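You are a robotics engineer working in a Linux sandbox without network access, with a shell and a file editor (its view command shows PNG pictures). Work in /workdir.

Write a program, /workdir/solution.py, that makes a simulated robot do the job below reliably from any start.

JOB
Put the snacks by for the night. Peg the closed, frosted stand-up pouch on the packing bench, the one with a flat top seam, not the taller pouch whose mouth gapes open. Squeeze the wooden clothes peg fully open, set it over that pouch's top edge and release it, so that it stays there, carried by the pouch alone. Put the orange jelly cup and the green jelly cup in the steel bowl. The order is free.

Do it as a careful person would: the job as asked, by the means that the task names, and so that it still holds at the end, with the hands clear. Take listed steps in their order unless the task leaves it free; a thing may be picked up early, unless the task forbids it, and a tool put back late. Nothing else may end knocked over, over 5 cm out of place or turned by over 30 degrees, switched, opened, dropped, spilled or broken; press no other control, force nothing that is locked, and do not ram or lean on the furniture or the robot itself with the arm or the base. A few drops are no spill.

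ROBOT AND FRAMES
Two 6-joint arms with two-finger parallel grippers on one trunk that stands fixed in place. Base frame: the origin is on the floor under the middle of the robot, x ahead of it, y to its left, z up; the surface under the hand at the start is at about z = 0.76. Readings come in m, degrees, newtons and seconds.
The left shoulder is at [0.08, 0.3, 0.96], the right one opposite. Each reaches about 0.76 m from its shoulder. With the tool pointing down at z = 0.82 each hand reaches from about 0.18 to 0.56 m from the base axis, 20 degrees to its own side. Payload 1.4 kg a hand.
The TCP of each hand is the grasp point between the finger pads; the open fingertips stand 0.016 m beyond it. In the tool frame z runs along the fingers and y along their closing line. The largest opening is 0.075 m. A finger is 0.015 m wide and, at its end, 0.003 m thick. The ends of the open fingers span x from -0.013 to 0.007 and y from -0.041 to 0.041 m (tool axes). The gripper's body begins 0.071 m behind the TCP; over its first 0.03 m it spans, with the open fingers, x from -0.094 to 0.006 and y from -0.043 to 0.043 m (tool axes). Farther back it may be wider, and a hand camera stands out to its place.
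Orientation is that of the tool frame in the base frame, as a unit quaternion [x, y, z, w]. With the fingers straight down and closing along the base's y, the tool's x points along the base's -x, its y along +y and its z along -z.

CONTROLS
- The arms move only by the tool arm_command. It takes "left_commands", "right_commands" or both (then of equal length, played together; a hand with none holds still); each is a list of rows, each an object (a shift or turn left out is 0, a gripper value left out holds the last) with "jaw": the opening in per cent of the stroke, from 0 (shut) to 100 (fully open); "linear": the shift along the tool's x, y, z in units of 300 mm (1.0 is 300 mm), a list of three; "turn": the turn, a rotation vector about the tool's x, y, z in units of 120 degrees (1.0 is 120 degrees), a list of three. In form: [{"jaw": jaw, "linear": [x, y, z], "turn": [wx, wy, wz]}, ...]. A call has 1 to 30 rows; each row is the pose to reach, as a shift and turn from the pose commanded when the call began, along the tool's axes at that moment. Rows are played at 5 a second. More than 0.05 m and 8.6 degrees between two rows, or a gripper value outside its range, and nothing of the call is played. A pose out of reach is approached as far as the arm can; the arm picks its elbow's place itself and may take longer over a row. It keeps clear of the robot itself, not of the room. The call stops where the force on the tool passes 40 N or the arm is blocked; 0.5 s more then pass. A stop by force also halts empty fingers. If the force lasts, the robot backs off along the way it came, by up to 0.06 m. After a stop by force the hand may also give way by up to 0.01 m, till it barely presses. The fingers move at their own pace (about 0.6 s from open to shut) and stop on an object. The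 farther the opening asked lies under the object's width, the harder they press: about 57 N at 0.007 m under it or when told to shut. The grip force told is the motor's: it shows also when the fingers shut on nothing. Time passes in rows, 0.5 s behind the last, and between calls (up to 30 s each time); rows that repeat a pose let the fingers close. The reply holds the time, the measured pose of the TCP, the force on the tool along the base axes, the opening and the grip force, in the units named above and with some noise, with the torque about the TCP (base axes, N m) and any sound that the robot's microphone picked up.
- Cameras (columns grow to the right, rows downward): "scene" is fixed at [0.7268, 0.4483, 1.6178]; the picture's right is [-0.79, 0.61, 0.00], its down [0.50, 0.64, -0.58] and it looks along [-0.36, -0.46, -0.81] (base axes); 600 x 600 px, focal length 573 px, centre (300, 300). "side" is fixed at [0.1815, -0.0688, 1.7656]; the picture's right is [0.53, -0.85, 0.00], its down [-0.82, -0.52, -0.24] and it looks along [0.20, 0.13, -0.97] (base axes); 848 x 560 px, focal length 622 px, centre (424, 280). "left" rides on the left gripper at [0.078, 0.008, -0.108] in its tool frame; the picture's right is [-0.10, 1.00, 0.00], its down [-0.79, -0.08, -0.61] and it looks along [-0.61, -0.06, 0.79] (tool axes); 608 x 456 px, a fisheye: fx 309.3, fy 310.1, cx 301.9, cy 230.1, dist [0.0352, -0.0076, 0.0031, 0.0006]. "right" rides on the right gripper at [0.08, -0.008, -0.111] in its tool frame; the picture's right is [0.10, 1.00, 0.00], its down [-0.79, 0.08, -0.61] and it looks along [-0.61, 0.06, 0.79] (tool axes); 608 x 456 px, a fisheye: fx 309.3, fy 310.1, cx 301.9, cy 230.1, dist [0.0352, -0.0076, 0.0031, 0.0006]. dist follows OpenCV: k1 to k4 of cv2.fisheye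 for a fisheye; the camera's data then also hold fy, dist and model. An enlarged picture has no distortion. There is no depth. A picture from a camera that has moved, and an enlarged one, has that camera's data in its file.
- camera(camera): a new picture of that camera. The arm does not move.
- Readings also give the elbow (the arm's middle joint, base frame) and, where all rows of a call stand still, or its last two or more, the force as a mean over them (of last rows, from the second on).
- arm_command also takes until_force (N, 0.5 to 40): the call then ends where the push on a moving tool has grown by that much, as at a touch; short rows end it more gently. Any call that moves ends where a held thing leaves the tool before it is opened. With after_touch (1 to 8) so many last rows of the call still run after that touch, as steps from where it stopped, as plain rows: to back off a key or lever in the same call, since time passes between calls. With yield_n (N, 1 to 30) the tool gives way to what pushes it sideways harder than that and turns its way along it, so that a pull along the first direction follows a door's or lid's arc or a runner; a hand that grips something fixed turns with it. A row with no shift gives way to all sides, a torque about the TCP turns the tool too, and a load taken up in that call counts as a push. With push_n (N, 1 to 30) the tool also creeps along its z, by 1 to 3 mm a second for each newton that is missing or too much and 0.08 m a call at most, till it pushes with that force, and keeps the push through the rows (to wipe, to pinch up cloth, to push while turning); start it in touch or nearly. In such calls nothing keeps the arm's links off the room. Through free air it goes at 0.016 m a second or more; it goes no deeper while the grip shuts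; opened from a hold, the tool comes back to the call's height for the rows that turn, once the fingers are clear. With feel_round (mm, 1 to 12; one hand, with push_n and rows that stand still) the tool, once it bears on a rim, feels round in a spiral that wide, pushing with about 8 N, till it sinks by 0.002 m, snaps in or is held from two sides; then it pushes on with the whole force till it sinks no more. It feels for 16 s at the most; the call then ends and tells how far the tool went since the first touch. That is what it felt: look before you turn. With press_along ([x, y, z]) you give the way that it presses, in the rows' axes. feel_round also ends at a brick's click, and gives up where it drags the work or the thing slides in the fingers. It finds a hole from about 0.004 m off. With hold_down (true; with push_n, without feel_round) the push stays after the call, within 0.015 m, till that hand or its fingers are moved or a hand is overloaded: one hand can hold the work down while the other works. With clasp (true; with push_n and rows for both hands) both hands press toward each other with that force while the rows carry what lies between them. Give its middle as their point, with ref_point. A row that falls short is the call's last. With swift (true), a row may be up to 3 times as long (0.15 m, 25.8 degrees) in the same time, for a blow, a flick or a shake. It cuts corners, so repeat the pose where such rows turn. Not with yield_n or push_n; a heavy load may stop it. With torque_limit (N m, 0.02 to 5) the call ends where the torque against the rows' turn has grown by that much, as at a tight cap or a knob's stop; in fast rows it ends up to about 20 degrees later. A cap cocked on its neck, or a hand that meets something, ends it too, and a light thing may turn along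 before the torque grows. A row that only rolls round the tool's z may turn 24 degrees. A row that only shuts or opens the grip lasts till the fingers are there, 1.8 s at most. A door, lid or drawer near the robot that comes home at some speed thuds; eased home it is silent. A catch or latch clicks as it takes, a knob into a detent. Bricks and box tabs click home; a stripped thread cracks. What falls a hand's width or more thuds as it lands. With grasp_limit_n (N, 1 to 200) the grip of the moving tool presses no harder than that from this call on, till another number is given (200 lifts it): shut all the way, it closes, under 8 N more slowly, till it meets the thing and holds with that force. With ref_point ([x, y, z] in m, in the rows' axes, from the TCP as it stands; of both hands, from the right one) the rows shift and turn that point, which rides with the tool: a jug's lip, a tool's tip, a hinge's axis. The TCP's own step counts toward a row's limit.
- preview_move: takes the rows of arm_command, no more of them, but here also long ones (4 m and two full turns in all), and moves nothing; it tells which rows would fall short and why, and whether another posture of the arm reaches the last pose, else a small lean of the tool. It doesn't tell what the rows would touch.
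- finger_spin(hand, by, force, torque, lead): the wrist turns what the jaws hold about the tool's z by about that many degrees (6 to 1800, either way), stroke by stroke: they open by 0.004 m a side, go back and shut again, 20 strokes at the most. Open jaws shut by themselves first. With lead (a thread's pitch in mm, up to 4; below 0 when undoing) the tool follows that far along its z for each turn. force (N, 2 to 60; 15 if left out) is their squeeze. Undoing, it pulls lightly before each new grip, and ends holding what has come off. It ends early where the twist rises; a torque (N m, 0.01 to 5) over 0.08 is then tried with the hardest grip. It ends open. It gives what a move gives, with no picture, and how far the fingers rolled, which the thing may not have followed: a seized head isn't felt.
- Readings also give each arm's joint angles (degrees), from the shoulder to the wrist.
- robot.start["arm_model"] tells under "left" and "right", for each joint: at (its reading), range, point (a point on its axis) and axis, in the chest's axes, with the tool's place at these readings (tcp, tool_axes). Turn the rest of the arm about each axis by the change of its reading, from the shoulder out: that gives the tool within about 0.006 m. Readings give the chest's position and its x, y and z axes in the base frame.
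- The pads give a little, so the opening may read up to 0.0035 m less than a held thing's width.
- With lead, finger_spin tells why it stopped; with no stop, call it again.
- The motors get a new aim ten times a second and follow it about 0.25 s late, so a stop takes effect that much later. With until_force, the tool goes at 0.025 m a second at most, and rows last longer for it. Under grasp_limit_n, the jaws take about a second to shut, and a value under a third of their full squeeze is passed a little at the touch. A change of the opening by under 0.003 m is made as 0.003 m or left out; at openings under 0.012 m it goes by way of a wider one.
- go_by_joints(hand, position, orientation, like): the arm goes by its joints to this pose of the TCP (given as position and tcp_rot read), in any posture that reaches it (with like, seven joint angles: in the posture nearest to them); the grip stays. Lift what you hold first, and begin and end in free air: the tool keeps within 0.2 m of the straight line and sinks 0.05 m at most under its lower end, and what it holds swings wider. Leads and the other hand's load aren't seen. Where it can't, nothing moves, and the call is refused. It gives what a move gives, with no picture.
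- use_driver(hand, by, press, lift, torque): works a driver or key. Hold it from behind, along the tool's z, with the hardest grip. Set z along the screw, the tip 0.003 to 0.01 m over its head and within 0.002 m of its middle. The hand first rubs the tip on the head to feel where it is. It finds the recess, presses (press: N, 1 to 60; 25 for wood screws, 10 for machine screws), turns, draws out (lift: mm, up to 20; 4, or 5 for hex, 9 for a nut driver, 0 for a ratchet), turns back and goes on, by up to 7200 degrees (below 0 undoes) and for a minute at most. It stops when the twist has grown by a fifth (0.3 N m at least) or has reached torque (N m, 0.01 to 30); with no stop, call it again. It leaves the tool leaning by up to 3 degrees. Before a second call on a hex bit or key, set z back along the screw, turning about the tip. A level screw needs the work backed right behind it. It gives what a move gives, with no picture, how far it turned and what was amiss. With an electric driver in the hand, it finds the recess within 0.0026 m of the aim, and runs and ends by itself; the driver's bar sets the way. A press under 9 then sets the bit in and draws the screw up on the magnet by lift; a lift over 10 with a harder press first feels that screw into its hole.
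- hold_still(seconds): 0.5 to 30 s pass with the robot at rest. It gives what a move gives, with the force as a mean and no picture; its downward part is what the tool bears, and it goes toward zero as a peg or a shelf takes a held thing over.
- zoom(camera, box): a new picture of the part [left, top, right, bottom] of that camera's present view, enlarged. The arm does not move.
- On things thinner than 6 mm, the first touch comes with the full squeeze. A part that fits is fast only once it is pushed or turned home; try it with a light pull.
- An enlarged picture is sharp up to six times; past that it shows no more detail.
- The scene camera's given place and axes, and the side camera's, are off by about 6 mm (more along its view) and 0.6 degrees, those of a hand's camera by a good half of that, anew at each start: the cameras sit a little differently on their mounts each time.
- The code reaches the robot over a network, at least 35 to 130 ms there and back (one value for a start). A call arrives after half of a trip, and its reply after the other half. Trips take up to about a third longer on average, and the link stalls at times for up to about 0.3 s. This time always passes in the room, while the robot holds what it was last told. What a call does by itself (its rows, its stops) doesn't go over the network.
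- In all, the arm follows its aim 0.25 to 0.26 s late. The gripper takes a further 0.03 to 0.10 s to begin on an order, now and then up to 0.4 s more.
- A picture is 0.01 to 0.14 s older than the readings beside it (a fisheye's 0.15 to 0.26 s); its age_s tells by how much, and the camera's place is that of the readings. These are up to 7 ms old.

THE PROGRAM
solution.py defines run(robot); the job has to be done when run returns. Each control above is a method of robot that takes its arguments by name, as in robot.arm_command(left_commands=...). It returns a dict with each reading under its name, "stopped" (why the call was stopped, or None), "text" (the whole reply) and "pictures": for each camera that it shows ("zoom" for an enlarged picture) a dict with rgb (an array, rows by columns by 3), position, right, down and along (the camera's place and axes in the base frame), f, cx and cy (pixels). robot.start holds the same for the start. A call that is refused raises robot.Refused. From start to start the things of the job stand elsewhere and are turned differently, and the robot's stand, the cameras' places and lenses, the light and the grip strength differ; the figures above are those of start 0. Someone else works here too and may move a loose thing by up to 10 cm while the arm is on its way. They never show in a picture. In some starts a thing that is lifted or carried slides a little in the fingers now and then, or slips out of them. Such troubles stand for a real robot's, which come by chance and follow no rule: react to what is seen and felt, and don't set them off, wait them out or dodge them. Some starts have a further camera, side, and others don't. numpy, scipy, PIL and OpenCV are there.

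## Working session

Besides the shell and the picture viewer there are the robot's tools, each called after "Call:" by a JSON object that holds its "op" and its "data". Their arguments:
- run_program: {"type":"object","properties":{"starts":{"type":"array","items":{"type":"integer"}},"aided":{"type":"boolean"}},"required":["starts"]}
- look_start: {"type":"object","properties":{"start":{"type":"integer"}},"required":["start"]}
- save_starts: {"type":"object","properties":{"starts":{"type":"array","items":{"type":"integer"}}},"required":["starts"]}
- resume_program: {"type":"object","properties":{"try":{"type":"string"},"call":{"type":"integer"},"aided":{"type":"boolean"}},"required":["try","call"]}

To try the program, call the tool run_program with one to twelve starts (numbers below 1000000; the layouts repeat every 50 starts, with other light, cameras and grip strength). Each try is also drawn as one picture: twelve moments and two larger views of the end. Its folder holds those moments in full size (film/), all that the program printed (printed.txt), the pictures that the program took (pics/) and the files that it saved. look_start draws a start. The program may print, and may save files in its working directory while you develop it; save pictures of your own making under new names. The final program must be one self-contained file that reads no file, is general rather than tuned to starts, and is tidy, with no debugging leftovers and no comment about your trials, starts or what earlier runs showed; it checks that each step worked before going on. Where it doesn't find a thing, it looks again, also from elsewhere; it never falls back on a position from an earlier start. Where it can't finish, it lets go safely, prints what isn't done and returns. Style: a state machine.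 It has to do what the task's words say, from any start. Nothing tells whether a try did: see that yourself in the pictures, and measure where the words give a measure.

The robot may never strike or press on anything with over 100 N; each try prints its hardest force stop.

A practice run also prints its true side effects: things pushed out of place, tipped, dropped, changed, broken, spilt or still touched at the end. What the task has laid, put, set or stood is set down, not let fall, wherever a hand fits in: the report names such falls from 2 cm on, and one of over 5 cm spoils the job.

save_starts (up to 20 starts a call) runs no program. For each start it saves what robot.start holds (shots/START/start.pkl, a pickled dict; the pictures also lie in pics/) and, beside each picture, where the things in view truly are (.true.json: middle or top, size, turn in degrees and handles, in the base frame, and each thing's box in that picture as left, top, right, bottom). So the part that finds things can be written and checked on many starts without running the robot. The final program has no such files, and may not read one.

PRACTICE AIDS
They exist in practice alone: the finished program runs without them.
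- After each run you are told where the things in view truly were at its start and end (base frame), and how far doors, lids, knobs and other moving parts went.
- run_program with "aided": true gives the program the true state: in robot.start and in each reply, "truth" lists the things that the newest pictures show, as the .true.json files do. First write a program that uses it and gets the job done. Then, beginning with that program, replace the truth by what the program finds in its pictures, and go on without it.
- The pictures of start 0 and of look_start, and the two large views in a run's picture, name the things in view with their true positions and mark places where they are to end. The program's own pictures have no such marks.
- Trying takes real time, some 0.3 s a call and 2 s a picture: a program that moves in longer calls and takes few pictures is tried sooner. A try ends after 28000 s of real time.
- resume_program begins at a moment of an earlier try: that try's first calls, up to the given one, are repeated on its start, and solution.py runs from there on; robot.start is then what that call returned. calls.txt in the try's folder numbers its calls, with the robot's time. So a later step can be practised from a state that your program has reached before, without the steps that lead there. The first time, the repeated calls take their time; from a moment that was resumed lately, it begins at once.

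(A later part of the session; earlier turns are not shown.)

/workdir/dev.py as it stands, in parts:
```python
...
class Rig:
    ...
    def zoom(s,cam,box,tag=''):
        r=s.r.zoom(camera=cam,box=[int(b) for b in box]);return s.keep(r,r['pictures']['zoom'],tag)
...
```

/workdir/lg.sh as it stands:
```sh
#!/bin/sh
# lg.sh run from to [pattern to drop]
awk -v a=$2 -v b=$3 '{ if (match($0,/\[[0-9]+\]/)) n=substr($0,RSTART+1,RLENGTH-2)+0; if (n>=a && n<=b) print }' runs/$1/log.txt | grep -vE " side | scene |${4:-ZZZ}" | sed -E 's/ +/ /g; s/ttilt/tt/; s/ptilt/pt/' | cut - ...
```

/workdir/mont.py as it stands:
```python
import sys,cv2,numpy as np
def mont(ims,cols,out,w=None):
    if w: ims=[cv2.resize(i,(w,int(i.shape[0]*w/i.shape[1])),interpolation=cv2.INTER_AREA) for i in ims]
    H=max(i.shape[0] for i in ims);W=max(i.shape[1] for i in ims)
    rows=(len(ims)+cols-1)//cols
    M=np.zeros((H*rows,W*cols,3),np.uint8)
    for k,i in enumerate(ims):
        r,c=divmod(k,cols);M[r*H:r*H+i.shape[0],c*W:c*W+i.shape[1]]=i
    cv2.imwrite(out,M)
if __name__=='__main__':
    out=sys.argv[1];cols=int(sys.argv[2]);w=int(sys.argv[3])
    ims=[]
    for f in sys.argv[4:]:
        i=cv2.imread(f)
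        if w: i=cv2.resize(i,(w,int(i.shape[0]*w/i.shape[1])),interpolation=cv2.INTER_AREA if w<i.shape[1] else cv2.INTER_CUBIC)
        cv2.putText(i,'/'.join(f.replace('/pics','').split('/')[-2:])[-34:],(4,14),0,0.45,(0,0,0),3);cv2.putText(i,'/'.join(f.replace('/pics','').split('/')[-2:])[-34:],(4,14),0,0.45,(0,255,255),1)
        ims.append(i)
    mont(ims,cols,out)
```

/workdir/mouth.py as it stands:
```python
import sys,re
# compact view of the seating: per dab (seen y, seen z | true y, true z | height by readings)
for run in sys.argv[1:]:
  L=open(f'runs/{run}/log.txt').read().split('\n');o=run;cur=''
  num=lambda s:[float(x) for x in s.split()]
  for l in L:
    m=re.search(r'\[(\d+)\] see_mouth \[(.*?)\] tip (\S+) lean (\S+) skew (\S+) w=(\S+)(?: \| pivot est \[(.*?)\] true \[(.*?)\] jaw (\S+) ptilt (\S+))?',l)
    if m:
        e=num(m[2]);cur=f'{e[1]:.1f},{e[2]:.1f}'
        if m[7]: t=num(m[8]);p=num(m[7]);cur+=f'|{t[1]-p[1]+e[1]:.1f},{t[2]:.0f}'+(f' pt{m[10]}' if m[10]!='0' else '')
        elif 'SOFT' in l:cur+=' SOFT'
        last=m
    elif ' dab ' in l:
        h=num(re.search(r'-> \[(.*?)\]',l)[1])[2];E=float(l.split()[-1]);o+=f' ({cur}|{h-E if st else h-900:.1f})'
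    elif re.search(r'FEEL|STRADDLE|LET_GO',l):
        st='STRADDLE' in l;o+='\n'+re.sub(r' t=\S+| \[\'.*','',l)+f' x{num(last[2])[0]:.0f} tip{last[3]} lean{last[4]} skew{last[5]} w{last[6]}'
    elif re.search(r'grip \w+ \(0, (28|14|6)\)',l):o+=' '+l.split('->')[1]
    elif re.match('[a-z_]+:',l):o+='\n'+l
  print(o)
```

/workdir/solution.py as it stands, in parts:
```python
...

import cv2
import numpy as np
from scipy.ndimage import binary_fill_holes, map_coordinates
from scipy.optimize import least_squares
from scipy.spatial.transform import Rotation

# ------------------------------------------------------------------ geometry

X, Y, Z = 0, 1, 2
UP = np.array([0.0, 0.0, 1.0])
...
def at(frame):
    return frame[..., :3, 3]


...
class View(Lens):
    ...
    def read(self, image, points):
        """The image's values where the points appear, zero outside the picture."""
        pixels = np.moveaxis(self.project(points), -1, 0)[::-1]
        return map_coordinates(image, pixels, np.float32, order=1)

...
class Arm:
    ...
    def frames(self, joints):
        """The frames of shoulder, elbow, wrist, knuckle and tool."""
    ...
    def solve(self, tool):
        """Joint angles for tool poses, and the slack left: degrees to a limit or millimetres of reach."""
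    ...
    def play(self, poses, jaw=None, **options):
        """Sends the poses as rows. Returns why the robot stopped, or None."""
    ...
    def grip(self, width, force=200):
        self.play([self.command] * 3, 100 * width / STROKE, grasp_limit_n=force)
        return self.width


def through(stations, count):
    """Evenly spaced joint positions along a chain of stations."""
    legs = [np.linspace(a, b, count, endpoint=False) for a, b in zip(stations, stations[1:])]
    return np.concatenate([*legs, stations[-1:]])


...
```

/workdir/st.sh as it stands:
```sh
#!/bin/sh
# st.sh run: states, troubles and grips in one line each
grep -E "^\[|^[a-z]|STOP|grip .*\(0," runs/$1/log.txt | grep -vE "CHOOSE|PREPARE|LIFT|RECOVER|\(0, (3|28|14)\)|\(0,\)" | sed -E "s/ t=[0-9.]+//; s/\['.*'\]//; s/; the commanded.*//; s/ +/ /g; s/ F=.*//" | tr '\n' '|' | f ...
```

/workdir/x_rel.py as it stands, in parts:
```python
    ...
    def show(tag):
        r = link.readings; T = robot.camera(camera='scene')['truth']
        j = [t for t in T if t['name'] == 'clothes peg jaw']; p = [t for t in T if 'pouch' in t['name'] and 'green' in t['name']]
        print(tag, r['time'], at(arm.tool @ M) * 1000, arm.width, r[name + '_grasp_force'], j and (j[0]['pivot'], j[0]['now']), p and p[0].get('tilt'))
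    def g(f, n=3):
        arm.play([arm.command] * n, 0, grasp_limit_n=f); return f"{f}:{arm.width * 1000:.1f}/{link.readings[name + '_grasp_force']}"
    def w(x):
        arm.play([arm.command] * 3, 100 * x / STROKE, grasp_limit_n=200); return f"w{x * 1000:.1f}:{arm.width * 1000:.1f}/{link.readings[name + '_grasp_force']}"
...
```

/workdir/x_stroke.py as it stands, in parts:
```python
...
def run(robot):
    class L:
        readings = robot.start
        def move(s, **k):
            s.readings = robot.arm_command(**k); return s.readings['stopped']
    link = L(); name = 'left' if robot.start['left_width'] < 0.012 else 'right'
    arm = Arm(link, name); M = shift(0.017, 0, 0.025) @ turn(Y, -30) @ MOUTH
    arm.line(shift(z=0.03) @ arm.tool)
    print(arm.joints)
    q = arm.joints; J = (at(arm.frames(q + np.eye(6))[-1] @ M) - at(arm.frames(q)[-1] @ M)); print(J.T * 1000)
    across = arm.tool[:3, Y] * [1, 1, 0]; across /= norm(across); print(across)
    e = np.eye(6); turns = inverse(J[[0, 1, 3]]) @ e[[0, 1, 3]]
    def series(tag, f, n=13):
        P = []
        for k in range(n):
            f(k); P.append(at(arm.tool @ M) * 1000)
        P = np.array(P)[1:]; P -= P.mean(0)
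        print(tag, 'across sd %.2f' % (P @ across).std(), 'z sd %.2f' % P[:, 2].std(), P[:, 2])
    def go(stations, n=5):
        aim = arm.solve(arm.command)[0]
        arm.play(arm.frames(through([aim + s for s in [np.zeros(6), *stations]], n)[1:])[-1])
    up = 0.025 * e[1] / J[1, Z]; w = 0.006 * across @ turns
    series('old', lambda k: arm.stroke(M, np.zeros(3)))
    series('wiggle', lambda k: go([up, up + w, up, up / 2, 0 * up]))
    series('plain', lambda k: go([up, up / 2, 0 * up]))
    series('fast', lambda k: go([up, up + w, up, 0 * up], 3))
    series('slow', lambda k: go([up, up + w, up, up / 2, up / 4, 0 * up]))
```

Call:
{"op": "run_program", "data": {"starts": [14,69,18,17], "aided": true}}

```text
start 14: the program ran to its end; ended at 407 s after 338 calls; force stops 0; side effects: none; picture: runs/086_start14/film.png
truly, at the start (base frame, m): clothes peg jaw middle [0.397, -0.072, 0.769], turned to -0.0 degrees (shut 0.0, open 12.0); clothes peg middle [0.394, -0.076, 0.763], turned 53.0 degrees; green wafer roll pouch middle [0.611, 0.064, 0.84], turned 107.0 degrees; jelly cup middle [0.508, 0.112, 0.771], turned -174.0 degrees; steel mixing bowl middle [0.722, -0.194, 0.805], turned 145.0 degrees; jelly cup middle [0.481, -0.185, 0.771], turned -108.0 degrees; sealer timer dial middle [0.611, -0.415, 0.791], turned to 0.0 degrees (shut 0.0, open 240.0); memo pad middle [0.629, 0.28, 0.764], turned -110.0 degrees; clear wrapper middle [0.671, 0.311, 0.76], its own corners [[0.638, 0.349, 0.76], [0.63, 0.28, 0.76], [0.705, 0.272, 0.76], [0.712, 0.341, 0.76]], 100% lying open; sealer arm middle [0.763, -0.42, 0.902], turned to -0.0 degrees (shut 0.0, open 20.0); heat sealer middle [0.78, -0.42, 0.809], turned -90.0 degrees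; tea carton flap middle [0.777, 0.162, 0.768], turned to 52.0 degrees (shut 0.0, open 88.0)
truly, at the end (base frame, m): clothes peg jaw middle [0.679, -0.019, 0.765], turned to -0.0 degrees (shut 0.0, open 12.0); clothes peg middle [0.676, -0.026, 0.765], turned 117.0 degrees; green wafer roll pouch middle [0.611, 0.064, 0.84]; jelly cup middle [0.508, 0.112, 0.771], turned -174.0 degrees; steel mixing bowl middle [0.722, -0.194, 0.805], turned 145.0 degrees; jelly cup middle [0.481, -0.185, 0.771], turned -108.0 degrees; sealer timer dial middle [0.611, -0.415, 0.791], turned to 0.0 degrees (shut 0.0, open 240.0); memo pad middle [0.629, 0.28, 0.764], turned -110.0 degrees; clear wrapper middle [0.671, 0.311, 0.76], its own corners [[0.638, 0.349, 0.76], [0.63, 0.28, 0.76], [0.705, 0.272, 0.76], [0.712, 0.341, 0.76]], 100% lying open; sealer arm middle [0.763, -0.42, 0.902], turned to -0.0 degrees (shut 0.0, open 20.0)
truly, parts that move: clothes peg jaw turns from 0 (shut) to 12 (open) degrees: -0 at the start, -0 to 12 on the way, -0 at the end; sealer timer dial turns from 0 (shut) to 240 (open) degrees: 0 at the start, 0 to 0 on the way, 0 at the end; sealer arm turns from 0 (shut) to 20 (open) degrees: -0 at the start, -0 to -0 on the way, -0 at the end; tea carton flap turns from 0 (shut) to 88 (open) degrees: 52 at the start, 52 to 52 on the way, 52 at the end
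no side
check_peg: the peg has not stayed on the pouch
take: no hand can get at the peg
take: no hand can get at the peg
take: no hand can get at the peg
take: no hand can get at the peg
take: no hand can get at the peg
take: no hand can get at the peg
take: no hand can get at the peg
take: no hand can get at the peg
take: no hand can get at the peg
take: no hand can get at the peg
Not done: the peg on the closed pouch

start 69: the program ran to its end; ended at 477 s after 343 calls; force stops 0; side effects: none; picture: runs/086_start69/film.png
truly, at the start (base frame, m): clothes peg jaw middle [0.447, 0.04, 0.769], turned to -0.0 degrees (shut 0.0, open 12.0); clothes peg middle [0.451, 0.042, 0.763], turned -154.0 degrees; green wafer roll pouch middle [0.554, 0.132, 0.84], turned 96.0 degrees; jelly cup middle [0.358, 0.133, 0.771], turned -118.0 degrees; steel mixing bowl middle [0.704, -0.132, 0.805], turned 143.0 degrees; jelly cup middle [0.433, -0.022, 0.771], turned 2.0 degrees; sealer timer dial middle [0.561, -0.365, 0.791], turned to 0.0 degrees (shut 0.0, open 240.0); memo pad middle [0.579, 0.33, 0.764], turned -110.0 degrees; clear wrapper middle [0.621, 0.361, 0.76], its own corners [[0.588, 0.399, 0.76], [0.58, 0.33, 0.76], [0.655, 0.322, 0.76], [0.662, 0.391, 0.76]], 100% lying open; sealer arm middle [0.713, -0.37, 0.902], turned to -0.0 degrees (shut 0.0, open 20.0); heat sealer middle [0.73, -0.37, 0.809], turned -90.0 degrees; tea carton flap middle [0.727, 0.212, 0.768], turned to 52.0 degrees (shut 0.0, open 88.0); foil tea packet middle [0.795, 0.217, 0.77], turned 94.0 degrees; tea carton middle [0.793, 0.217, 0.772], turned 94.0 degrees
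truly, at the end (base frame, m): clothes peg jaw middle [0.44, -0.163, 0.765], turned to -0.0 degrees (shut 0.0, open 12.0); clothes peg middle [0.447, -0.162, 0.765], turned -114.0 degrees; green wafer roll pouch middle [0.554, 0.132, 0.84], turned 96.0 degrees; jelly cup middle [0.358, 0.133, 0.771], turned -118.0 degrees; steel mixing bowl middle [0.704, -0.132, 0.805], turned 143.0 degrees; jelly cup middle [0.35, -0.054, 0.771], turned 5.0 degrees; sealer timer dial middle [0.561, -0.365, 0.791], turned to 0.0 degrees (shut 0.0, open 240.0); memo pad middle [0.579, 0.33, 0.764], turned -110.0 degrees; sealer arm middle [0.713, -0.37, 0.902], turned to -0.0 degrees (shut 0.0, open 20.0); clear wrapper middle [0.621, 0.361, 0.76], its own corners [[0.588, 0.399, 0.76], [0.58, 0.33, 0.76], [0.655, 0.322, 0.76], [0.662, 0.391, 0.76]], 100% lying open
truly, parts that move: clothes peg jaw turns from 0 (shut) to 12 (open) degrees: -0 at the start, -0 to -0 on the way, -0 at the end; sealer timer dial turns from 0 (shut) to 240 (open) degrees: 0 at the start, 0 to 0 on the way, 0 at the end; sealer arm turns from 0 (shut) to 20 (open) degrees: -0 at the start, -0 to -0 on the way, -0 at the end; tea carton flap turns from 0 (shut) to 88 (open) degrees: 52 at the start, 52 to 52 on the way, 52 at the end
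take: the peg is not where it was
take: the right arm cannot reach
take: the right arm cannot reach
take: the right arm cannot reach
take: the peg is not where it was
take: the peg is not where it was
Not done: the peg on the closed pouch

start 18: the program ran to its end; ended at 1161 s after 1067 calls; force stops 0; side effects: none; picture: runs/086_start18/film.png
truly, at the start (base frame, m): clothes peg jaw middle [0.416, -0.041, 0.769], turned to -0.0 degrees (shut 0.0, open 12.0); clothes peg middle [0.412, -0.039, 0.763], turned -31.0 degrees; green wafer roll pouch middle [0.536, 0.065, 0.84], turned 71.0 degrees; jelly cup middle [0.365, 0.192, 0.771], turned 28.0 degrees; steel mixing bowl middle [0.752, -0.238, 0.805], turned -132.0 degrees; jelly cup middle [0.438, -0.099, 0.771], turned 165.0 degrees; memo pad middle [0.629, 0.23, 0.764], turned -110.0 degrees; sealer timer dial middle [0.611, -0.465, 0.791], turned to 0.0 degrees (shut 0.0, open 240.0); clear wrapper middle [0.671, 0.261, 0.76], its own corners [[0.638, 0.299, 0.76], [0.63, 0.23, 0.76], [0.705, 0.222, 0.76], [0.712, 0.291, 0.76]], 100% lying open; sealer arm middle [0.763, -0.47, 0.902], turned to -0.0 degrees (shut 0.0, open 20.0); heat sealer middle [0.78, -0.47, 0.809], turned -90.0 degrees; tea carton flap middle [0.777, 0.112, 0.768], turned to 52.0 degrees (shut 0.0, open 88.0)
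truly, at the end (base frame, m): clothes peg jaw middle [0.52, 0.024, 0.948], turned to 4.9 degrees (shut 0.0, open 12.0); clothes peg middle [0.526, 0.021, 0.953], turned 69.0 degrees; green wafer roll pouch middle [0.536, 0.065, 0.84], turned 70.0 degrees; jelly cup middle [0.365, 0.192, 0.771], turned 28.0 degrees; steel mixing bowl middle [0.752, -0.238, 0.805], turned -132.0 degrees; jelly cup middle [0.438, -0.099, 0.771], turned 165.0 degrees; sealer timer dial middle [0.611, -0.465, 0.791], turned to 0.0 degrees (shut 0.0, open 240.0); memo pad middle [0.629, 0.23, 0.764], turned -110.0 degrees; clear wrapper middle [0.671, 0.261, 0.76], its own corners [[0.638, 0.299, 0.76], [0.63, 0.23, 0.76], [0.705, 0.222, 0.76], [0.712, 0.291, 0.76]], 100% lying open
truly, parts that move: clothes peg jaw turns from 0 (shut) to 12 (open) degrees: -0 at the start, -0 to 12 on the way, 4.9 at the end; sealer timer dial turns from 0 (shut) to 240 (open) degrees: 0 at the start, 0 to 0 on the way, 0 at the end; sealer arm turns from 0 (shut) to 20 (open) degrees: -0 at the start, -0 to -0 on the way, -0 at the end; tea carton flap turns from 0 (shut) to 88 (open) degrees: 52 at the start, 52 to 52 on the way, 52 at the end
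d
choose: the peg is not to be found
inspect: the peg is not where it was
inspect: the peg is not where it was
choose: the peg is not to be found
choose: the peg is not to be found
choose: the peg is not to be found
choose: the peg is not to be found
choose: the peg is not to be found
choose: the peg is not to be found
choose: the peg is not to be found
choose: the peg is not to be found
inspect: the peg is not where it was
choose: the peg is not to be found
Not done: the peg on the closed pouch

start 17: the program ran to its end; ended at 282 s after 149 calls; force stops 0; side effects: none; picture: runs/086_start17/film.png
truly, at the start (base frame, m): clothes peg jaw middle [0.446, 0.053, 0.769], turned to -0.0 degrees (shut 0.0, open 12.0); clothes peg middle [0.444, 0.057, 0.763], turned -61.0 degrees; green wafer roll pouch middle [0.571, 0.064, 0.84], turned 60.0 degrees; jelly cup middle [0.465, 0.22, 0.771], turned -48.0 degrees; steel mixing bowl middle [0.648, -0.15, 0.805], turned -145.0 degrees; jelly cup middle [0.311, -0.082, 0.771], turned 146.0 degrees; memo pad middle [0.579, 0.28, 0.764], turned -110.0 degrees; sealer timer dial middle [0.561, -0.415, 0.791], turned to 0.0 degrees (shut 0.0, open 240.0); clear wrapper middle [0.621, 0.311, 0.76], its own corners [[0.588, 0.349, 0.76], [0.58, 0.28, 0.76], [0.655, 0.272, 0.76], [0.662, 0.341, 0.76]], 100% lying open; sealer arm middle [0.713, -0.42, 0.902], turned to -0.0 degrees (shut 0.0, open 20.0); heat sealer middle [0.73, -0.42, 0.809], turned -90.0 degrees; tea carton flap middle [0.727, 0.162, 0.768], turned to 52.0 degrees (shut 0.0, open 88.0); foil tea packet middle [0.795, 0.167, 0.77], turned 94.0 degrees; tea carton middle [0.793, 0.167, 0.772], turned 94.0 degrees
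truly, at the end (base frame, m): clothes peg jaw middle [0.546, 0.026, 0.948], turned to 4.2 degrees (shut 0.0, open 12.0); clothes peg middle [0.552, 0.024, 0.953], turned -95.0 degrees; green wafer roll pouch middle [0.572, 0.064, 0.84], turned 60.0 degrees; jelly cup middle [0.465, 0.22, 0.771], turned -48.0 degrees; steel mixing bowl middle [0.648, -0.15, 0.805], turned -145.0 degrees; jelly cup middle [0.311, -0.082, 0.771], turned 146.0 degrees; sealer timer dial middle [0.561, -0.415, 0.791], turned to 0.0 degrees (shut 0.0, open 240.0); memo pad middle [0.579, 0.28, 0.764], turned -110.0 degrees; sealer arm middle [0.713, -0.42, 0.902], turned to -0.0 degrees (shut 0.0, open 20.0); clear wrapper middle [0.621, 0.311, 0.76], its own corners [[0.588, 0.349, 0.76], [0.58, 0.28, 0.76], [0.655, 0.272, 0.76], [0.662, 0.341, 0.76]], 100% lying open
truly, parts that move: clothes peg jaw turns from 0 (shut) to 12 (open) degrees: -0 at the start, -0 to 12 on the way, 4.2 at the end; sealer timer dial turns from 0 (shut) to 240 (open) degrees: 0 at the start, 0 to 0 on the way, 0 at the end; sealer arm turns from 0 (shut) to 20 (open) degrees: -0 at the start, -0 to -0 on the way, -0 at the end; tea carton flap turns from 0 (shut) to 88 (open) degrees: 52 at the start, 52 to 52 on the way, 52 at the end
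no side
take: the peg is not where it was
All done.
```

```bash
cd /workdir && python3 mouth.py 086_start14 086_start18 086_start17 | grep -vE "^take|^choose|^inspect" | fold -w 220; ./st.sh 086_start69 | fold -w 220; grep -n cover runs/086_start1[478]/log.txt
```

```text
086_start14  0.0083 F=24.8
[97] FEEL_EDGE x46 tip0.6 lean-1.5 skew-0.3 w0.0079 (7.0,6.9|7.4,6|33.0) (7.2,0.8|6.9,0|27.3) (6.5,0.9|6.8,0|27.4) (6.3,1.1|5.9,0|27.4) (6.2,0.7|6.3,0|26.8)
[108] STRADDLE x44 tip1.4 lean2.0 skew-0.8 w0.0079 (1.2,1.1|1.5,0|-0.5) (0.2,0.8|0.2,0|-0.4) (-0.3,0.4|0.2,0|-0.9) (0.4,-3.1|1.0,-4|-4.7) (-1.1,-2.0|-1.0,-3|-3.0)
[119] LET_GO x46 tip1.1 lean2.5 skew-0.9 w0.0079  0.0083 F=28.7  0.0094 F=17.0  0.0097 F=7.2
check_peg: the peg has not stayed on the pouch
086_start18  0.006 F=25.1
[86] FEEL_EDGE x-44 tip0.3 lean-0.2 skew-0.1 w0.0058 (5.2,9.9|6.0,10|35.5) (5.4,11.9|6.0,12|37.6) (5.8,8.4|6.1,8|34.2) (5.2,7.0|6.1,7|33.0) (5.5,4.9|6.0,5|30.7) (5.6,2.6|6.1,2|27.7) (4.9,3.2|6.0,3|28.5) (5.8,3.6|6.0,3|29
.0) (6.0,2.7|6.2,2|27.8) (4.0,0.8|5.3,0|25.3) (6.4,0.5|6.7,0|25.8) (7.2,0.3|6.3,0|25.8) (7.4,-0.1|7.9,0|25.3)
[113] STRADDLE x-45 tip0.6 lean-0.7 skew-0.1 w0.0057 (1.2,-3.3|2.4,-4|-3.4) (0.3,-2.0|1.6,-3|-2.2) (0.4,-2.4|1.9,-3|-2.5)
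[120] LET_GO x-45 tip0.4 lean-0.3 skew-0.2 w0.0057  0.006 F=27.5  0.0062 F=16.7  0.0072 F=10.0
check_peg: the peg has not stayed on the pouch
086_start17
[101] FEEL_EDGE x-44 tip0.2 lean2.1 skew-0.5 w0.0078 (7.7,6.3|7.0,7|16.7) (8.4,0.7|7.5,2|11.5) (7.4,2.8|7.2,3|13.4) (6.0,2.7|5.4,3|12.8) (6.3,0.2|5.9,0|10.6) (6.1,-0.2|5.2,0|10.4) (5.7,-0.4|4.6,0|10.1) (5.2,-0.6|5.0,0|10
.2)
[118] STRADDLE x-43 tip0.5 lean-0.4 skew0.0 w0.0076 (1.9,0.4|2.3,0|0.5) (-0.2,-4.4|-0.6,-4|-3.9) (-0.6,-0.7|-1.3,0|-0.2) (0.8,-2.2|1.2,-5|-4.6) (1.1,-0.9|0.6,-2|-2.0) (0.1,0.1|-0.2,0|0.4) (1.0,-6.6|1.1,-6|-6.0) (-1.0,-1.
3|-1.1,-1|-0.9) (-0.5,-1.8|-0.2,-1|-1.3) (-0.4,-3.6|-0.5,-3|-3.0)
[139] LET_GO x-46 tip1.0 lean-1.8 skew-0.1 w0.0076  0.0078 F=30.8  0.0089 F=16.4  0.01 F=6.7
[9] INSPECT None|[19] TAKE left| [34] grip right (0, 200) -> 0.009|[35] RELAY right|[49] INSPECT right|[58] TAKE left| [71] grip right (0, 200) -> 0.0109|[72] RELAY right|[85] INSPECT right|[95] TAKE left| [109] grip rig
ht (0, 200) -> 0.0109|[110] RELAY right|[124] INSPECT right|[133] TAKE left|take: the peg is not where it was|[143] INSPECT right|[152] TAKE left|take: the right arm cannot reach|[162] INSPECT right|[171] TAKE left|take:
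 the right arm cannot reach|[181] INSPECT right|[190] TAKE left|take: the right arm cannot reach|[200] INSPECT right|[209] TAKE left|take: the peg is not where it was|[219] INSPECT right|[228] TAKE left|take: the peg is 
not where it was|[238] INSPECT right|[247] TAKE left| [259] grip right (0, 200) -> 0.0109|[260] RELAY right|[274] INSPECT right|[284] TAKE left| [295] grip right (0, 200) -> 0.0109|[296] RELAY right|[310] INSPECT right|[
319] TAKE left| [332] grip right (0, 200) -> 0.0109|[333] GIVE_UP right|
runs/086_start14/log.txt:197:  cover 0.11
runs/086_start17/log.txt:247:  cover 1.00
runs/086_start18/log.txt:211:  cover 0.00
```

```bash
cd /workdir && ./lg.sh 086_start14 106 128 "pouch q=" 180 | grep -v " peg q"; ls runs/086_start14/cover* runs/086_start18/cover*; python3 mont.py v/m.png 2 600 runs/086_start14/cover*.jpg runs/086_start18/cover*.jpg
```

```text
 [106] see_mouth [44.3 6.3 1.1] tip 1.2 lean 1.0 skew -0.5 w=0.0079 | pivot est [43.6 5.5 1.1] true [44.7 5.1 0. ] jaw 12.0 pt 0
 [106] dab [-0.2 1.5] -> [ 6.3 1.1 927.4] edge 0.0
 [108] see_mouth [43.6 6.2 0.7] tip 1.4 lean 2.0 skew -0.8 w=0.0079 | pivot est [42.4 5.3 0.6] true [43.8 5.4 0. ] jaw 12.0 pt 0
 [108] dab [-0.2 1.5] -> [ 6.2 0.7 926.8] edge 0.0
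[108] t=156.1 STRADDLE ['peg'] left
 [109] see_mouth [44.1 6.1 0.8] tip 1.2 lean 3.1 skew -1.0 w=0.0079 | pivot est [42.2 5.3 0.8] true [43.8 5.4 0. ] jaw 12.0 pt 0
 [111] see_mouth [44. 1.2 1.1] tip 0.8 lean 1.7 skew -0.9 w=0.0079 | pivot est [43. 0.7 1.1] true [44.3 1. 0. ] jaw 12.0 pt 0
 [111] dab [-6.1 -2.4] -> [ 1.2 1.1 926.9] edge 927.4
 [113] see_mouth [45.3 0.2 0.8] tip 0.7 lean 2.4 skew -0.6 w=0.0079 | pivot est [43.8 -0.3 0.8] true [44.9 -0.3 0. ] jaw 12.0 pt 0
 [113] dab [-1.2 0.7] -> [ 0.2 0.8 927. ] edge 927.4
 [115] see_mouth [45.3 -0.3 0.4] tip 0.7 lean 2.5 skew -0.5 w=0.0079 | pivot est [43.8 -0.8 0.3] true [44.9 -0.3 0. ] jaw 12.0 pt 0
 [115] dab [-1.1 0.7] -> [ -0.3 0.4 926.5] edge 927.4
 [117] see_mouth [46.4 0.4 -3.1] tip 1.1 lean 2.9 skew -0.6 w=0.0079 | pivot est [44.6 -0.3 -3.2] true [46.2 0.3 -4. ] jaw 12.0 pt 0
 [117] dab [0. 1.6] -> [ 0.4 -3.1 922.7] edge 927.4
 [119] see_mouth [45.5 -1.1 -2. ] tip 1.1 lean 2.5 skew -0.9 w=0.0079 | pivot est [43.9 -1.7 -2. ] true [45.5 -1.6 -3. ] jaw 12.0 pt 0
 [119] dab [ 0. -0.7] -> [ -1.1 -2. 924.4] edge 927.4
[119] t=188.6 LET_GO ['peg'] left
 [120] grip left (0, 28) -> 0.0083 F=28.7
 [121] grip left (0, 14) -> 0.0094 F=17.0
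 [122] grip left (0, 6) -> 0.0097 F=7.2
 SOUND ['heard: thud, thud']
 [123] grip left (0.021,) -> 0.0209 F=0.1
 [124] grip left (0.045,) -> 0.0446 F=0.1
 [125] line left left [-2.5 1. -2.3 -0. -0.4 0.5] F=[3.0, -1.1, -1.0] w=0.0446
[125] t=197.5 CHECK_PEG ['peg'] left
 cover 0.11
 [128] line left left [ 1. 0.6 1.8 0. 0. -0.3] F=[-3.9, -0.8, -2.3] w=0.0446
check_peg: the peg has not stayed on the pouch
runs/086_start14/cover127.jpg
runs/086_start14/cover127.pkl
runs/086_start18/cover128.jpg
runs/086_start18/cover128.pkl
```

View /workdir/v/m.png

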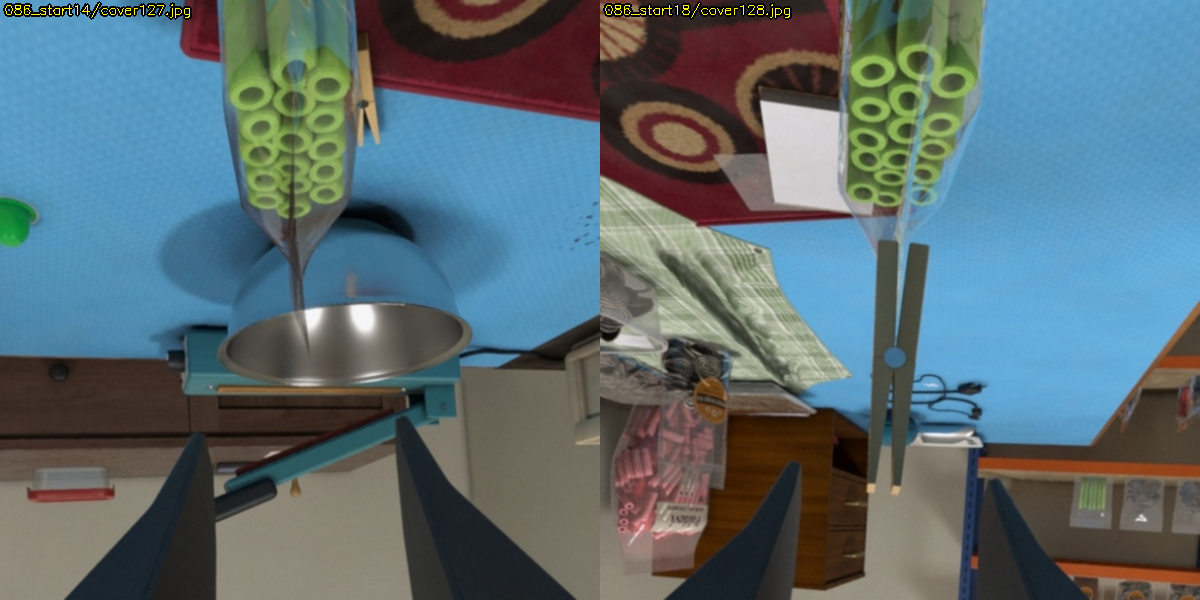

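```bash
cd /workdir && python3 - <<'E'
s=open('x_rel.py').read()
s=s[:s.index("    def g(f")]+'''    import cv2
    def pic(n):
        p = robot.zoom(camera=name, box=[230, 130, 380, 280]) ['pictures']['zoom']; cv2.imwrite(f'z{n}.jpg', p['rgb'][..., ::-1])
    show('start'); pic(0)
    for f in (28, 14, 6):
        arm.grip(0, f); show(f); pic(f)
    arm.grip(0, 3); show(3); pic(3)
    arm.grip(0.021); show('open'); pic(99)
'''
open('x_rel.py','w').write(s)
E
(cat src/a_*.py src/c_*.py; cat x_rel.py) > solution.py; grep -E "peg q" runs/086_start18/log.txt | sed -n '14,24p' | cut -c1-150
```

```text
  [48] #27 scene peg q=0.81 at [380.5  19.3 767.1] err [-1.5  7.3 -0.9] yaw -179.4 ttilt 90
  [54] #32 scene peg q=0.81 at [380.2  19.4 766.8] err [-1.8  7.4 -1.2] yaw -179.3 ttilt 90
  [56] #33 right peg q=0.94 at [380.8  20.6 769.1] err [-1.2  8.6  1.1] yaw -177.0 ttilt 90 intool [-26.5   3.9 192.6] up [ 5.4 -4.5 56.9]
  [60] #34 right peg q=0.98 at [370.8  11.6 759.7] err [-11.2  -0.4  -8.3] yaw -1.7 ttilt 90 intool [ 9.8 13.4 79.6] up [-1.9 57.3  1.1]
  [60] #35 right peg q=0.97 at [370.8  11.5 759.5] err [-11.2  -0.5  -8.5] yaw -1.6 ttilt 90 intool [ 9.7 13.4 79.8] up [-1.5 57.3  1. ]
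  [62] #36 right peg q=0.97 at [370.5  11.2 759.9] err [-11.5  -0.8  -8.1] yaw -1.8 ttilt 90 intool [14.3  1.  74.2] up [-2.6 57.2 -0.4]
  [62] #37 right peg q=0.97 at [370.5  11.2 759.9] err [-11.5  -0.8  -8.1] yaw -1.8 ttilt 90 intool [14.3  1.  74.2] up [-2.6 57.2 -0.4]
  [64] #38 right peg q=0.98 at [372.3   9.2 761.6] err [-9.7 -2.8 -6.4] yaw -2.1 ttilt 90 intool [17.7  1.5 45.6] up [-4.1 57.2  0.3]
  [64] #39 right peg q=0.98 at [372.3   9.2 761.6] err [-9.7 -2.8 -6.4] yaw -2.1 ttilt 90 intool [17.7  1.5 45.6] up [-4.1 57.2  0.3]
  [66] #40 right peg q=0.97 at [372.6   8.7 761.6] err [-9.4 -3.3 -6.4] yaw -2.1 ttilt 90 intool [15.3  0.6 25.8] up [-3.1 57.2  1.1]
  [66] #41 right peg q=0.97 at [372.6   8.7 761.6] err [-9.4 -3.3 -6.4] yaw -2.1 ttilt 90 intool [15.4  0.6 25.8] up [-3.3 57.2  1. ]
```

Call:
{"op": "resume_program", "data": {"try": "086_start14", "call": 119, "aided": true}}

```text
start 14: the program ran to its end; ended at 196 s after 17 calls; force stops 0; side effects: none; picture: runs/087_start14/film.png
truly, at the start (base frame, m): clothes peg jaw middle [0.397, -0.072, 0.769], turned to -0.0 degrees (shut 0.0, open 12.0); clothes peg middle [0.394, -0.076, 0.763], turned 53.0 degrees; green wafer roll pouch middle [0.611, 0.064, 0.84], turned 107.0 degrees; jelly cup middle [0.508, 0.112, 0.771], turned -174.0 degrees; steel mixing bowl middle [0.722, -0.194, 0.805], turned 145.0 degrees; jelly cup middle [0.481, -0.185, 0.771], turned -108.0 degrees; sealer timer dial middle [0.611, -0.415, 0.791], turned to 0.0 degrees (shut 0.0, open 240.0); memo pad middle [0.629, 0.28, 0.764], turned -110.0 degrees; clear wrapper middle [0.671, 0.311, 0.76], its own corners [[0.638, 0.349, 0.76], [0.63, 0.28, 0.76], [0.705, 0.272, 0.76], [0.712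, 0.341, 0.76]], 100% lying open; sealer arm middle [0.763, -0.42, 0.902], turned to -0.0 degrees (shut 0.0, open 20.0); heat sealer middle [0.78, -0.42, 0.809], turned -90.0 degrees; tea carton flap middle [0.777, 0.162, 0.768], turned to 52.0 degrees (shut 0.0, open 88.0)
truly, at the end (base frame, m): clothes peg jaw middle [0.591, 0.106, 0.944], turned to 5.7 degrees (shut 0.0, open 12.0); clothes peg middle [0.597, 0.107, 0.95], turned 70.0 degrees; green wafer roll pouch middle [0.611, 0.064, 0.84], turned 106.0 degrees; jelly cup middle [0.508, 0.112, 0.771], turned -174.0 degrees; steel mixing bowl middle [0.722, -0.194, 0.805], turned 145.0 degrees; jelly cup middle [0.481, -0.185, 0.771], turned -108.0 degrees; memo pad middle [0.629, 0.28, 0.764], turned -110.0 degrees; tea carton flap middle [0.777, 0.162, 0.768], turned to 52.0 degrees (shut 0.0, open 88.0); clear wrapper middle [0.671, 0.311, 0.76], its own corners [[0.638, 0.349, 0.76], [0.63, 0.28, 0.76], [0.705, 0.272, 0.76], [0.712, 0.341, 0.76]], 100% lying open; tea carton middle [0.843, 0.167, 0.772], turned 94.0 degrees; foil tea packet middle [0.845, 0.167, 0.77], turned 94.0 degrees; sealer timer dial middle [0.611, -0.415, 0.791], turned to 0.0 degrees (shut 0.0, open 240.0); vanilla sachet middle [0.947, 0.164, 0.764], turned -108.0 degrees; sealer arm middle [0.763, -0.42, 0.902], turned to -0.0 degrees (shut 0.0, open 20.0)
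truly, parts that move: clothes peg jaw turns from 0 (shut) to 12 (open) degrees: -0 at the start, -0 to 12 on the way, 5.7 at the end; sealer timer dial turns from 0 (shut) to 240 (open) degrees: 0 at the start, 0 to 0 on the way, 0 at the end; sealer arm turns from 0 (shut) to 20 (open) degrees: -0 at the start, -0 to -0 on the way, -0 at the end; tea carton flap turns from 0 (shut) to 88 (open) degrees: 52 at the start, 52 to 52 on the way, 52 at the end
start 188.7 [589.5 115.  922.3] 0.0079 54.0 ([0.596, 0.107, 0.953], 12.0) 0
28 190.1 [590.  115.  922.5] 0.0083 29.1 ([0.596, 0.106, 0.954], 12.0) 0
14 191.5 [589.7 114.8 918.3] 0.0094 17.9 ([0.596, 0.107, 0.949], 8.3) 0
6 192.9 [589.7 114.9 918.3] 0.0097 7.4 ([0.596, 0.107, 0.949], 7.8) 0
3 194.3 [589.7 114.9 918.3] 0.0101 5.9 ([0.597, 0.107, 0.949], 7.7) 0
open 195.7 [589.9 114.9 918.4] 0.0209 0.1 ([0.594, 0.106, 0.949], 5.7) 0
```

```bash
cd /workdir && python3 - <<'E'
s=open('x_rel.py').read()
s=s[:s.index("    import cv2")]+'''    e = np.eye(6)
    def go(stations, n=5):
        aim = arm.solve(arm.command)[0]
        arm.play(arm.frames(through([aim + s for s in [np.zeros(6), *stations]], n)[1:])[-1])
    go([-4.5 * e[1]])
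    z = lambda: at(arm.tool @ M)[Z] * 1000
    for centre in (0, 0.5):
      for grips in (0, 1):
        for k in range(6):
            go([-2.8 * e[1], -1.4 * e[1], 0 * e[1]]); z0 = z(); o = []
            if centre: go([-centre * e[1]], 2); o.append(z() - z0)
            for f in (28, 14, 6, 28, 200):
                st = arm.play([arm.command] * 3, 0, grasp_limit_n=f) if grips else arm.play([arm.command] * 3)
                o.append(z() - z0)
                if st: print(st)
            if centre: go([centre * e[1]], 2)
            print(centre, grips, f'{z0:.1f}', np.array(o))
'''
open('x_rel.py','w').write(s)
E
(cat src/a_*.py src/c_*.py; cat x_rel.py) > solution.py
```

```text
(no output)
```

Call:
{"op": "resume_program", "data": {"try": "086_start14", "call": 119, "aided": true}}

```text
start 14: the program ran to its end; ended at 444 s after 169 calls; force stops 0; side effects: peg is still touched; peg jaw is still touched; picture: runs/088_start14/film.png
truly, at the start (base frame, m): clothes peg jaw middle [0.397, -0.072, 0.769], turned to -0.0 degrees (shut 0.0, open 12.0); clothes peg middle [0.394, -0.076, 0.763], turned 53.0 degrees; green wafer roll pouch middle [0.611, 0.064, 0.84], turned 107.0 degrees; jelly cup middle [0.508, 0.112, 0.771], turned -174.0 degrees; steel mixing bowl middle [0.722, -0.194, 0.805], turned 145.0 degrees; jelly cup middle [0.481, -0.185, 0.771], turned -108.0 degrees; sealer timer dial middle [0.611, -0.415, 0.791], turned to 0.0 degrees (shut 0.0, open 240.0); memo pad middle [0.629, 0.28, 0.764], turned -110.0 degrees; clear wrapper middle [0.671, 0.311, 0.76], its own corners [[0.638, 0.349, 0.76], [0.63, 0.28, 0.76], [0.705, 0.272, 0.76], [0.712, 0.341, 0.76]], 100% lying open; sealer arm middle [0.763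, -0.42, 0.902], turned to -0.0 degrees (shut 0.0, open 20.0); heat sealer middle [0.78, -0.42, 0.809], turned -90.0 degrees; tea carton flap middle [0.777, 0.162, 0.768], turned to 52.0 degrees (shut 0.0, open 88.0)
truly, at the end (base frame, m): clothes peg jaw middle [0.592, 0.11, 0.981], turned to 12.0 degrees (shut 0.0, open 12.0); clothes peg middle [0.598, 0.111, 0.986], turned 71.0 degrees; green wafer roll pouch middle [0.611, 0.064, 0.84], turned 107.0 degrees; jelly cup middle [0.508, 0.112, 0.771], turned -174.0 degrees; steel mixing bowl middle [0.722, -0.194, 0.805], turned 145.0 degrees; jelly cup middle [0.481, -0.185, 0.771], turned -108.0 degrees; memo pad middle [0.629, 0.28, 0.764], turned -110.0 degrees; tea carton flap middle [0.777, 0.162, 0.768], turned to 52.0 degrees (shut 0.0, open 88.0); clear wrapper middle [0.671, 0.311, 0.76], its own corners [[0.638, 0.349, 0.76], [0.63, 0.28, 0.76], [0.705, 0.272, 0.76], [0.712, 0.341, 0.76]], 100% lying open; tea carton middle [0.843, 0.167, 0.772], turned 94.0 degrees; foil tea packet middle [0.845, 0.167, 0.77], turned 94.0 degrees; sealer timer dial middle [0.611, -0.415, 0.791], turned to 0.0 degrees (shut 0.0, open 240.0); vanilla sachet middle [0.947, 0.164, 0.764], turned -108.0 degrees; sealer arm middle [0.763, -0.42, 0.902], turned to -0.0 degrees (shut 0.0, open 20.0)
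truly, parts that move: clothes peg jaw turns from 0 (shut) to 12 (open) degrees: -0 at the start, -0 to 12 on the way, 12 at the end; sealer timer dial turns from 0 (shut) to 240 (open) degrees: 0 at the start, 0 to 0 on the way, 0 at the end; sealer arm turns from 0 (shut) to 20 (open) degrees: -0 at the start, -0 to -0 on the way, -0 at the end; tea carton flap turns from 0 (shut) to 88 (open) degrees: 52 at the start, 52 to 52 on the way, 52 at the end
0 0 964.0 [0.1 0.1 0.  0.  0. ]
0 0 963.9 [ 0.  -0.1 -0.1 -0.1 -0.2]
0 0 966.8 [-1.8 -1.9 -2.  -2.1 -2.2]
0 0 962.2 [0.3 0.3 0.3 0.3 0.3]
0 0 963.1 [-0.1 -0.2 -0.3 -0.3 -0.4]
0 0 966.0 [-0.2 -0.3 -0.4 -0.5 -0.8]
0 1 963.1 [-2.1 -3.3 -3.4 -3.5 -3.4]
0 1 962.8 [ 0.2 -5.7 -0.9 -7.3 -3.7]
0 1 962.2 [ 0.6  0.2 -2.2 -1.7 -1.6]
0 1 964.3 [-1.3 -7.1 -5.3 -5.4 -6. ]
0 1 964.1 [-2.  -3.8 -4.4 -5.2 -4.6]
0 1 964.5 [-0.3 -0.6 -3.  -4.7 -4.6]
0.5 0 963.3 [-1.9 -1.7 -1.6 -1.6 -1.5 -1.5]
0.5 0 964.0 [0.9 0.5 0.5 0.5 0.5 0.4]
0.5 0 961.9 [2.7 2.7 2.8 2.8 2.8 2.8]
0.5 0 961.7 [1.3 1.3 1.3 1.4 1.4 1.4]
0.5 0 965.3 [0.7 0.5 0.4 0.4 0.3 0.3]
0.5 0 964.5 [-0.3 -0.3 -0.2 -0.2 -0.2 -0.2]
0.5 1 962.1 [3.5 2.4 1.8 2.2 3.2 2.7]
0.5 1 963.2 [0.5 0.  0.  0.  0.4 0.5]
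0.5 1 962.9 [1.3 1.2 1.3 1.7 1.  0.9]
0.5 1 963.7 [-3.7 -5.9 -6.4 -7.2 -6.8 -6.7]
0.5 1 965.9 [ 0.7 -4.  -3.  -1.2 -2.8 -3. ]
0.5 1 964.1 [1.4 0.4 0.3 1.1 0.2 0.3]
```

```bash
cd /workdir && python3 - <<'E'
s=open('x_rel.py').read()
s=s[:s.index("    for centre in")]+'''    still = lambda n=3: [arm.command] * n
    J = lambda: np.array(link.readings[name + '_joint angles'])
    tests = {
      'same200': lambda f: arm.play(still(), 0, grasp_limit_n=200),
      'jaw only': lambda f: arm.play(still(), 0),
      'limit only': lambda f: arm.play(still(), None, grasp_limit_n=f),
      'one row': lambda f: arm.play(still(1), 0, grasp_limit_n=f),
      'both': lambda f: arm.play(still(), 0, grasp_limit_n=f)}
    for tag, t in tests.items():
        for k in range(3):
            go([-2.8 * e[1], -1.4 * e[1], 0 * e[1]]); z0 = z(); o = []; q = arm.joints; w = []; t0 = link.readings['time']
            for f in (28, 14, 6, 28, 200):
                t(f); o.append(z() - z0); w.append(arm.width * 1000)
            print(tag, np.array(o), 'dq', np.round((arm.joints - q) * 100).astype(int), np.array(w), round(link.readings['time'] - t0, 1))
'''
open('x_rel.py','w').write(s)
E
(cat src/a_*.py src/c_*.py; cat x_rel.py) > solution.py
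```

```text
(no output)
```

Call:
{"op": "resume_program", "data": {"try": "086_start14", "call": 119, "aided": true}}

```text
start 14: the program ran to its end; ended at 333 s after 91 calls; force stops 0; side effects: peg is still touched; peg jaw is still touched; picture: runs/089_start14/film.png
truly, at the start (base frame, m): clothes peg jaw middle [0.397, -0.072, 0.769], turned to -0.0 degrees (shut 0.0, open 12.0); clothes peg middle [0.394, -0.076, 0.763], turned 53.0 degrees; green wafer roll pouch middle [0.611, 0.064, 0.84], turned 107.0 degrees; jelly cup middle [0.508, 0.112, 0.771], turned -174.0 degrees; steel mixing bowl middle [0.722, -0.194, 0.805], turned 145.0 degrees; jelly cup middle [0.481, -0.185, 0.771], turned -108.0 degrees; sealer timer dial middle [0.611, -0.415, 0.791], turned to 0.0 degrees (shut 0.0, open 240.0); memo pad middle [0.629, 0.28, 0.764], turned -110.0 degrees; clear wrapper middle [0.671, 0.311, 0.76], its own corners [[0.638, 0.349, 0.76], [0.63, 0.28, 0.76], [0.705, 0.272, 0.76], [0.712, 0.341, 0.76]], 100% lying open; sealer arm middle [0.763, -0.42, 0.902], turned to -0.0 degrees (shut 0.0, open 20.0); heat sealer middle [0.78, -0.42, 0.809], turned -90.0 degrees; tea carton flap middle [0.777, 0.162, 0.768], turned to 52.0 degrees (shut 0.0, open 88.0)
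truly, at the end (base frame, m): clothes peg jaw middle [0.592, 0.109, 0.975], turned to 12.0 degrees (shut 0.0, open 12.0); clothes peg middle [0.598, 0.111, 0.98], turned 43.0 degrees; green wafer roll pouch middle [0.611, 0.064, 0.84], turned 107.0 degrees; jelly cup middle [0.508, 0.112, 0.771], turned -174.0 degrees; steel mixing bowl middle [0.722, -0.194, 0.805], turned 145.0 degrees; jelly cup middle [0.481, -0.185, 0.771], turned -108.0 degrees; memo pad middle [0.629, 0.28, 0.764], turned -110.0 degrees; tea carton flap middle [0.777, 0.162, 0.768], turned to 52.0 degrees (shut 0.0, open 88.0); clear wrapper middle [0.671, 0.311, 0.76], its own corners [[0.638, 0.349, 0.76], [0.63, 0.28, 0.76], [0.705, 0.272, 0.76], [0.712, 0.341, 0.76]], 100% lying open; tea carton middle [0.843, 0.167, 0.772], turned 94.0 degrees; foil tea packet middle [0.845, 0.167, 0.77], turned 94.0 degrees; sealer timer dial middle [0.611, -0.415, 0.791], turned to 0.0 degrees (shut 0.0, open 240.0); vanilla sachet middle [0.947, 0.164, 0.764], turned -108.0 degrees; sealer arm middle [0.763, -0.42, 0.902], turned to -0.0 degrees (shut 0.0, open 20.0)
truly, parts that move: clothes peg jaw turns from 0 (shut) to 12 (open) degrees: -0 at the start, -0 to 12 on the way, 12 at the end; sealer timer dial turns from 0 (shut) to 240 (open) degrees: 0 at the start, 0 to 0 on the way, 0 at the end; sealer arm turns from 0 (shut) to 20 (open) degrees: -0 at the start, -0 to -0 on the way, -0 at the end; tea carton flap turns from 0 (shut) to 88 (open) degrees: 52 at the start, 52 to 52 on the way, 52 at the end
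same200 [ 0.   0.  -0.1 -0.1 -0.2] dq [ 0 -3 10 -7  0  0] [7.9 7.9 7.9 7.9 7.9] 6.0
same200 [0.1 0.1 0.1 0.1 0. ] dq [ 0  4 -8  4  0  0] [7.9 7.9 7.9 7.9 7.9] 5.8
same200 [0.1 0.1 0.  0.  0. ] dq [ 0  5 -8  4  0  0] [7.9 7.9 7.9 7.9 7.9] 5.9
jaw only [-0. -0. -0. -0. -0.] dq [-6  3 -6 -2  7  4] [7.9 7.9 7.9 7.9 7.9] 6.0
jaw only [-0.2 -0.3 -0.4 -0.5 -0.7] dq [-1  7 -2 10  1 -8] [7.9 7.9 7.9 7.9 7.9] 5.9
jaw only [-0.1 -0.3 -0.4 -0.5 -0.4] dq [  0 -14  37 -30   1  13] [7.9 7.9 7.9 7.9 8.3] 5.9
limit only [-0.1 -3.9 -3.2 -3.2 -3.2] dq [-2 29 12 -7 -2 -9] [ 8.3  9.7 11.2  6.1  5.8] 6.1
limit only [-0.3 -3.  -1.6 -6.2 -8.3] dq [ -2  89 -11  36  -2  -1] [6.1 6.5 7.2 6.1 5.8] 6.2
limit only [ 0.3 -0.1 -1.6 -5.  -1.9] dq [  -5   84 -121   84   -5    2] [6.1 6.5 7.9 6.1 5.8] 6.0
one row [-1.6 -3.8 -4.  -4.  -4.5] dq [ -6  31  41 -48   3  18] [6.1 6.1 7.2 6.1 5.8] 6.5
one row [-1.3 -1.7 -3.8 -6.5 -2.9] dq [  4  17  27 -21   8  17] [6.1 6.1 7.2 6.1 5.8] 6.0
one row [-0.2 -0.3 -1.3 -2.4 -2.4] dq [   2   74 -100   82    0    3] [5.8 5.8 6.8 5.8 5.4] 5.1
both [-0.5 -0.6 -0.6 -1.2 -1.1] dq [  2  64 -97  64 -15  -7] [5.8 5.8 6.8 5.8 5.4] 5.9
both [-0.1 -2.  -1.6 -4.  -4.2] dq [ -7  28  36 -15 -22  -2] [5.8 5.8 6.8 5.8 5. ] 5.9
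both [-0.7 -0.7 -1.1 -3.7 -3.4] dq [ -6  79 -80  56  -7 -13] [5.8 5.8 6.5 5.8 5. ] 5.9
```

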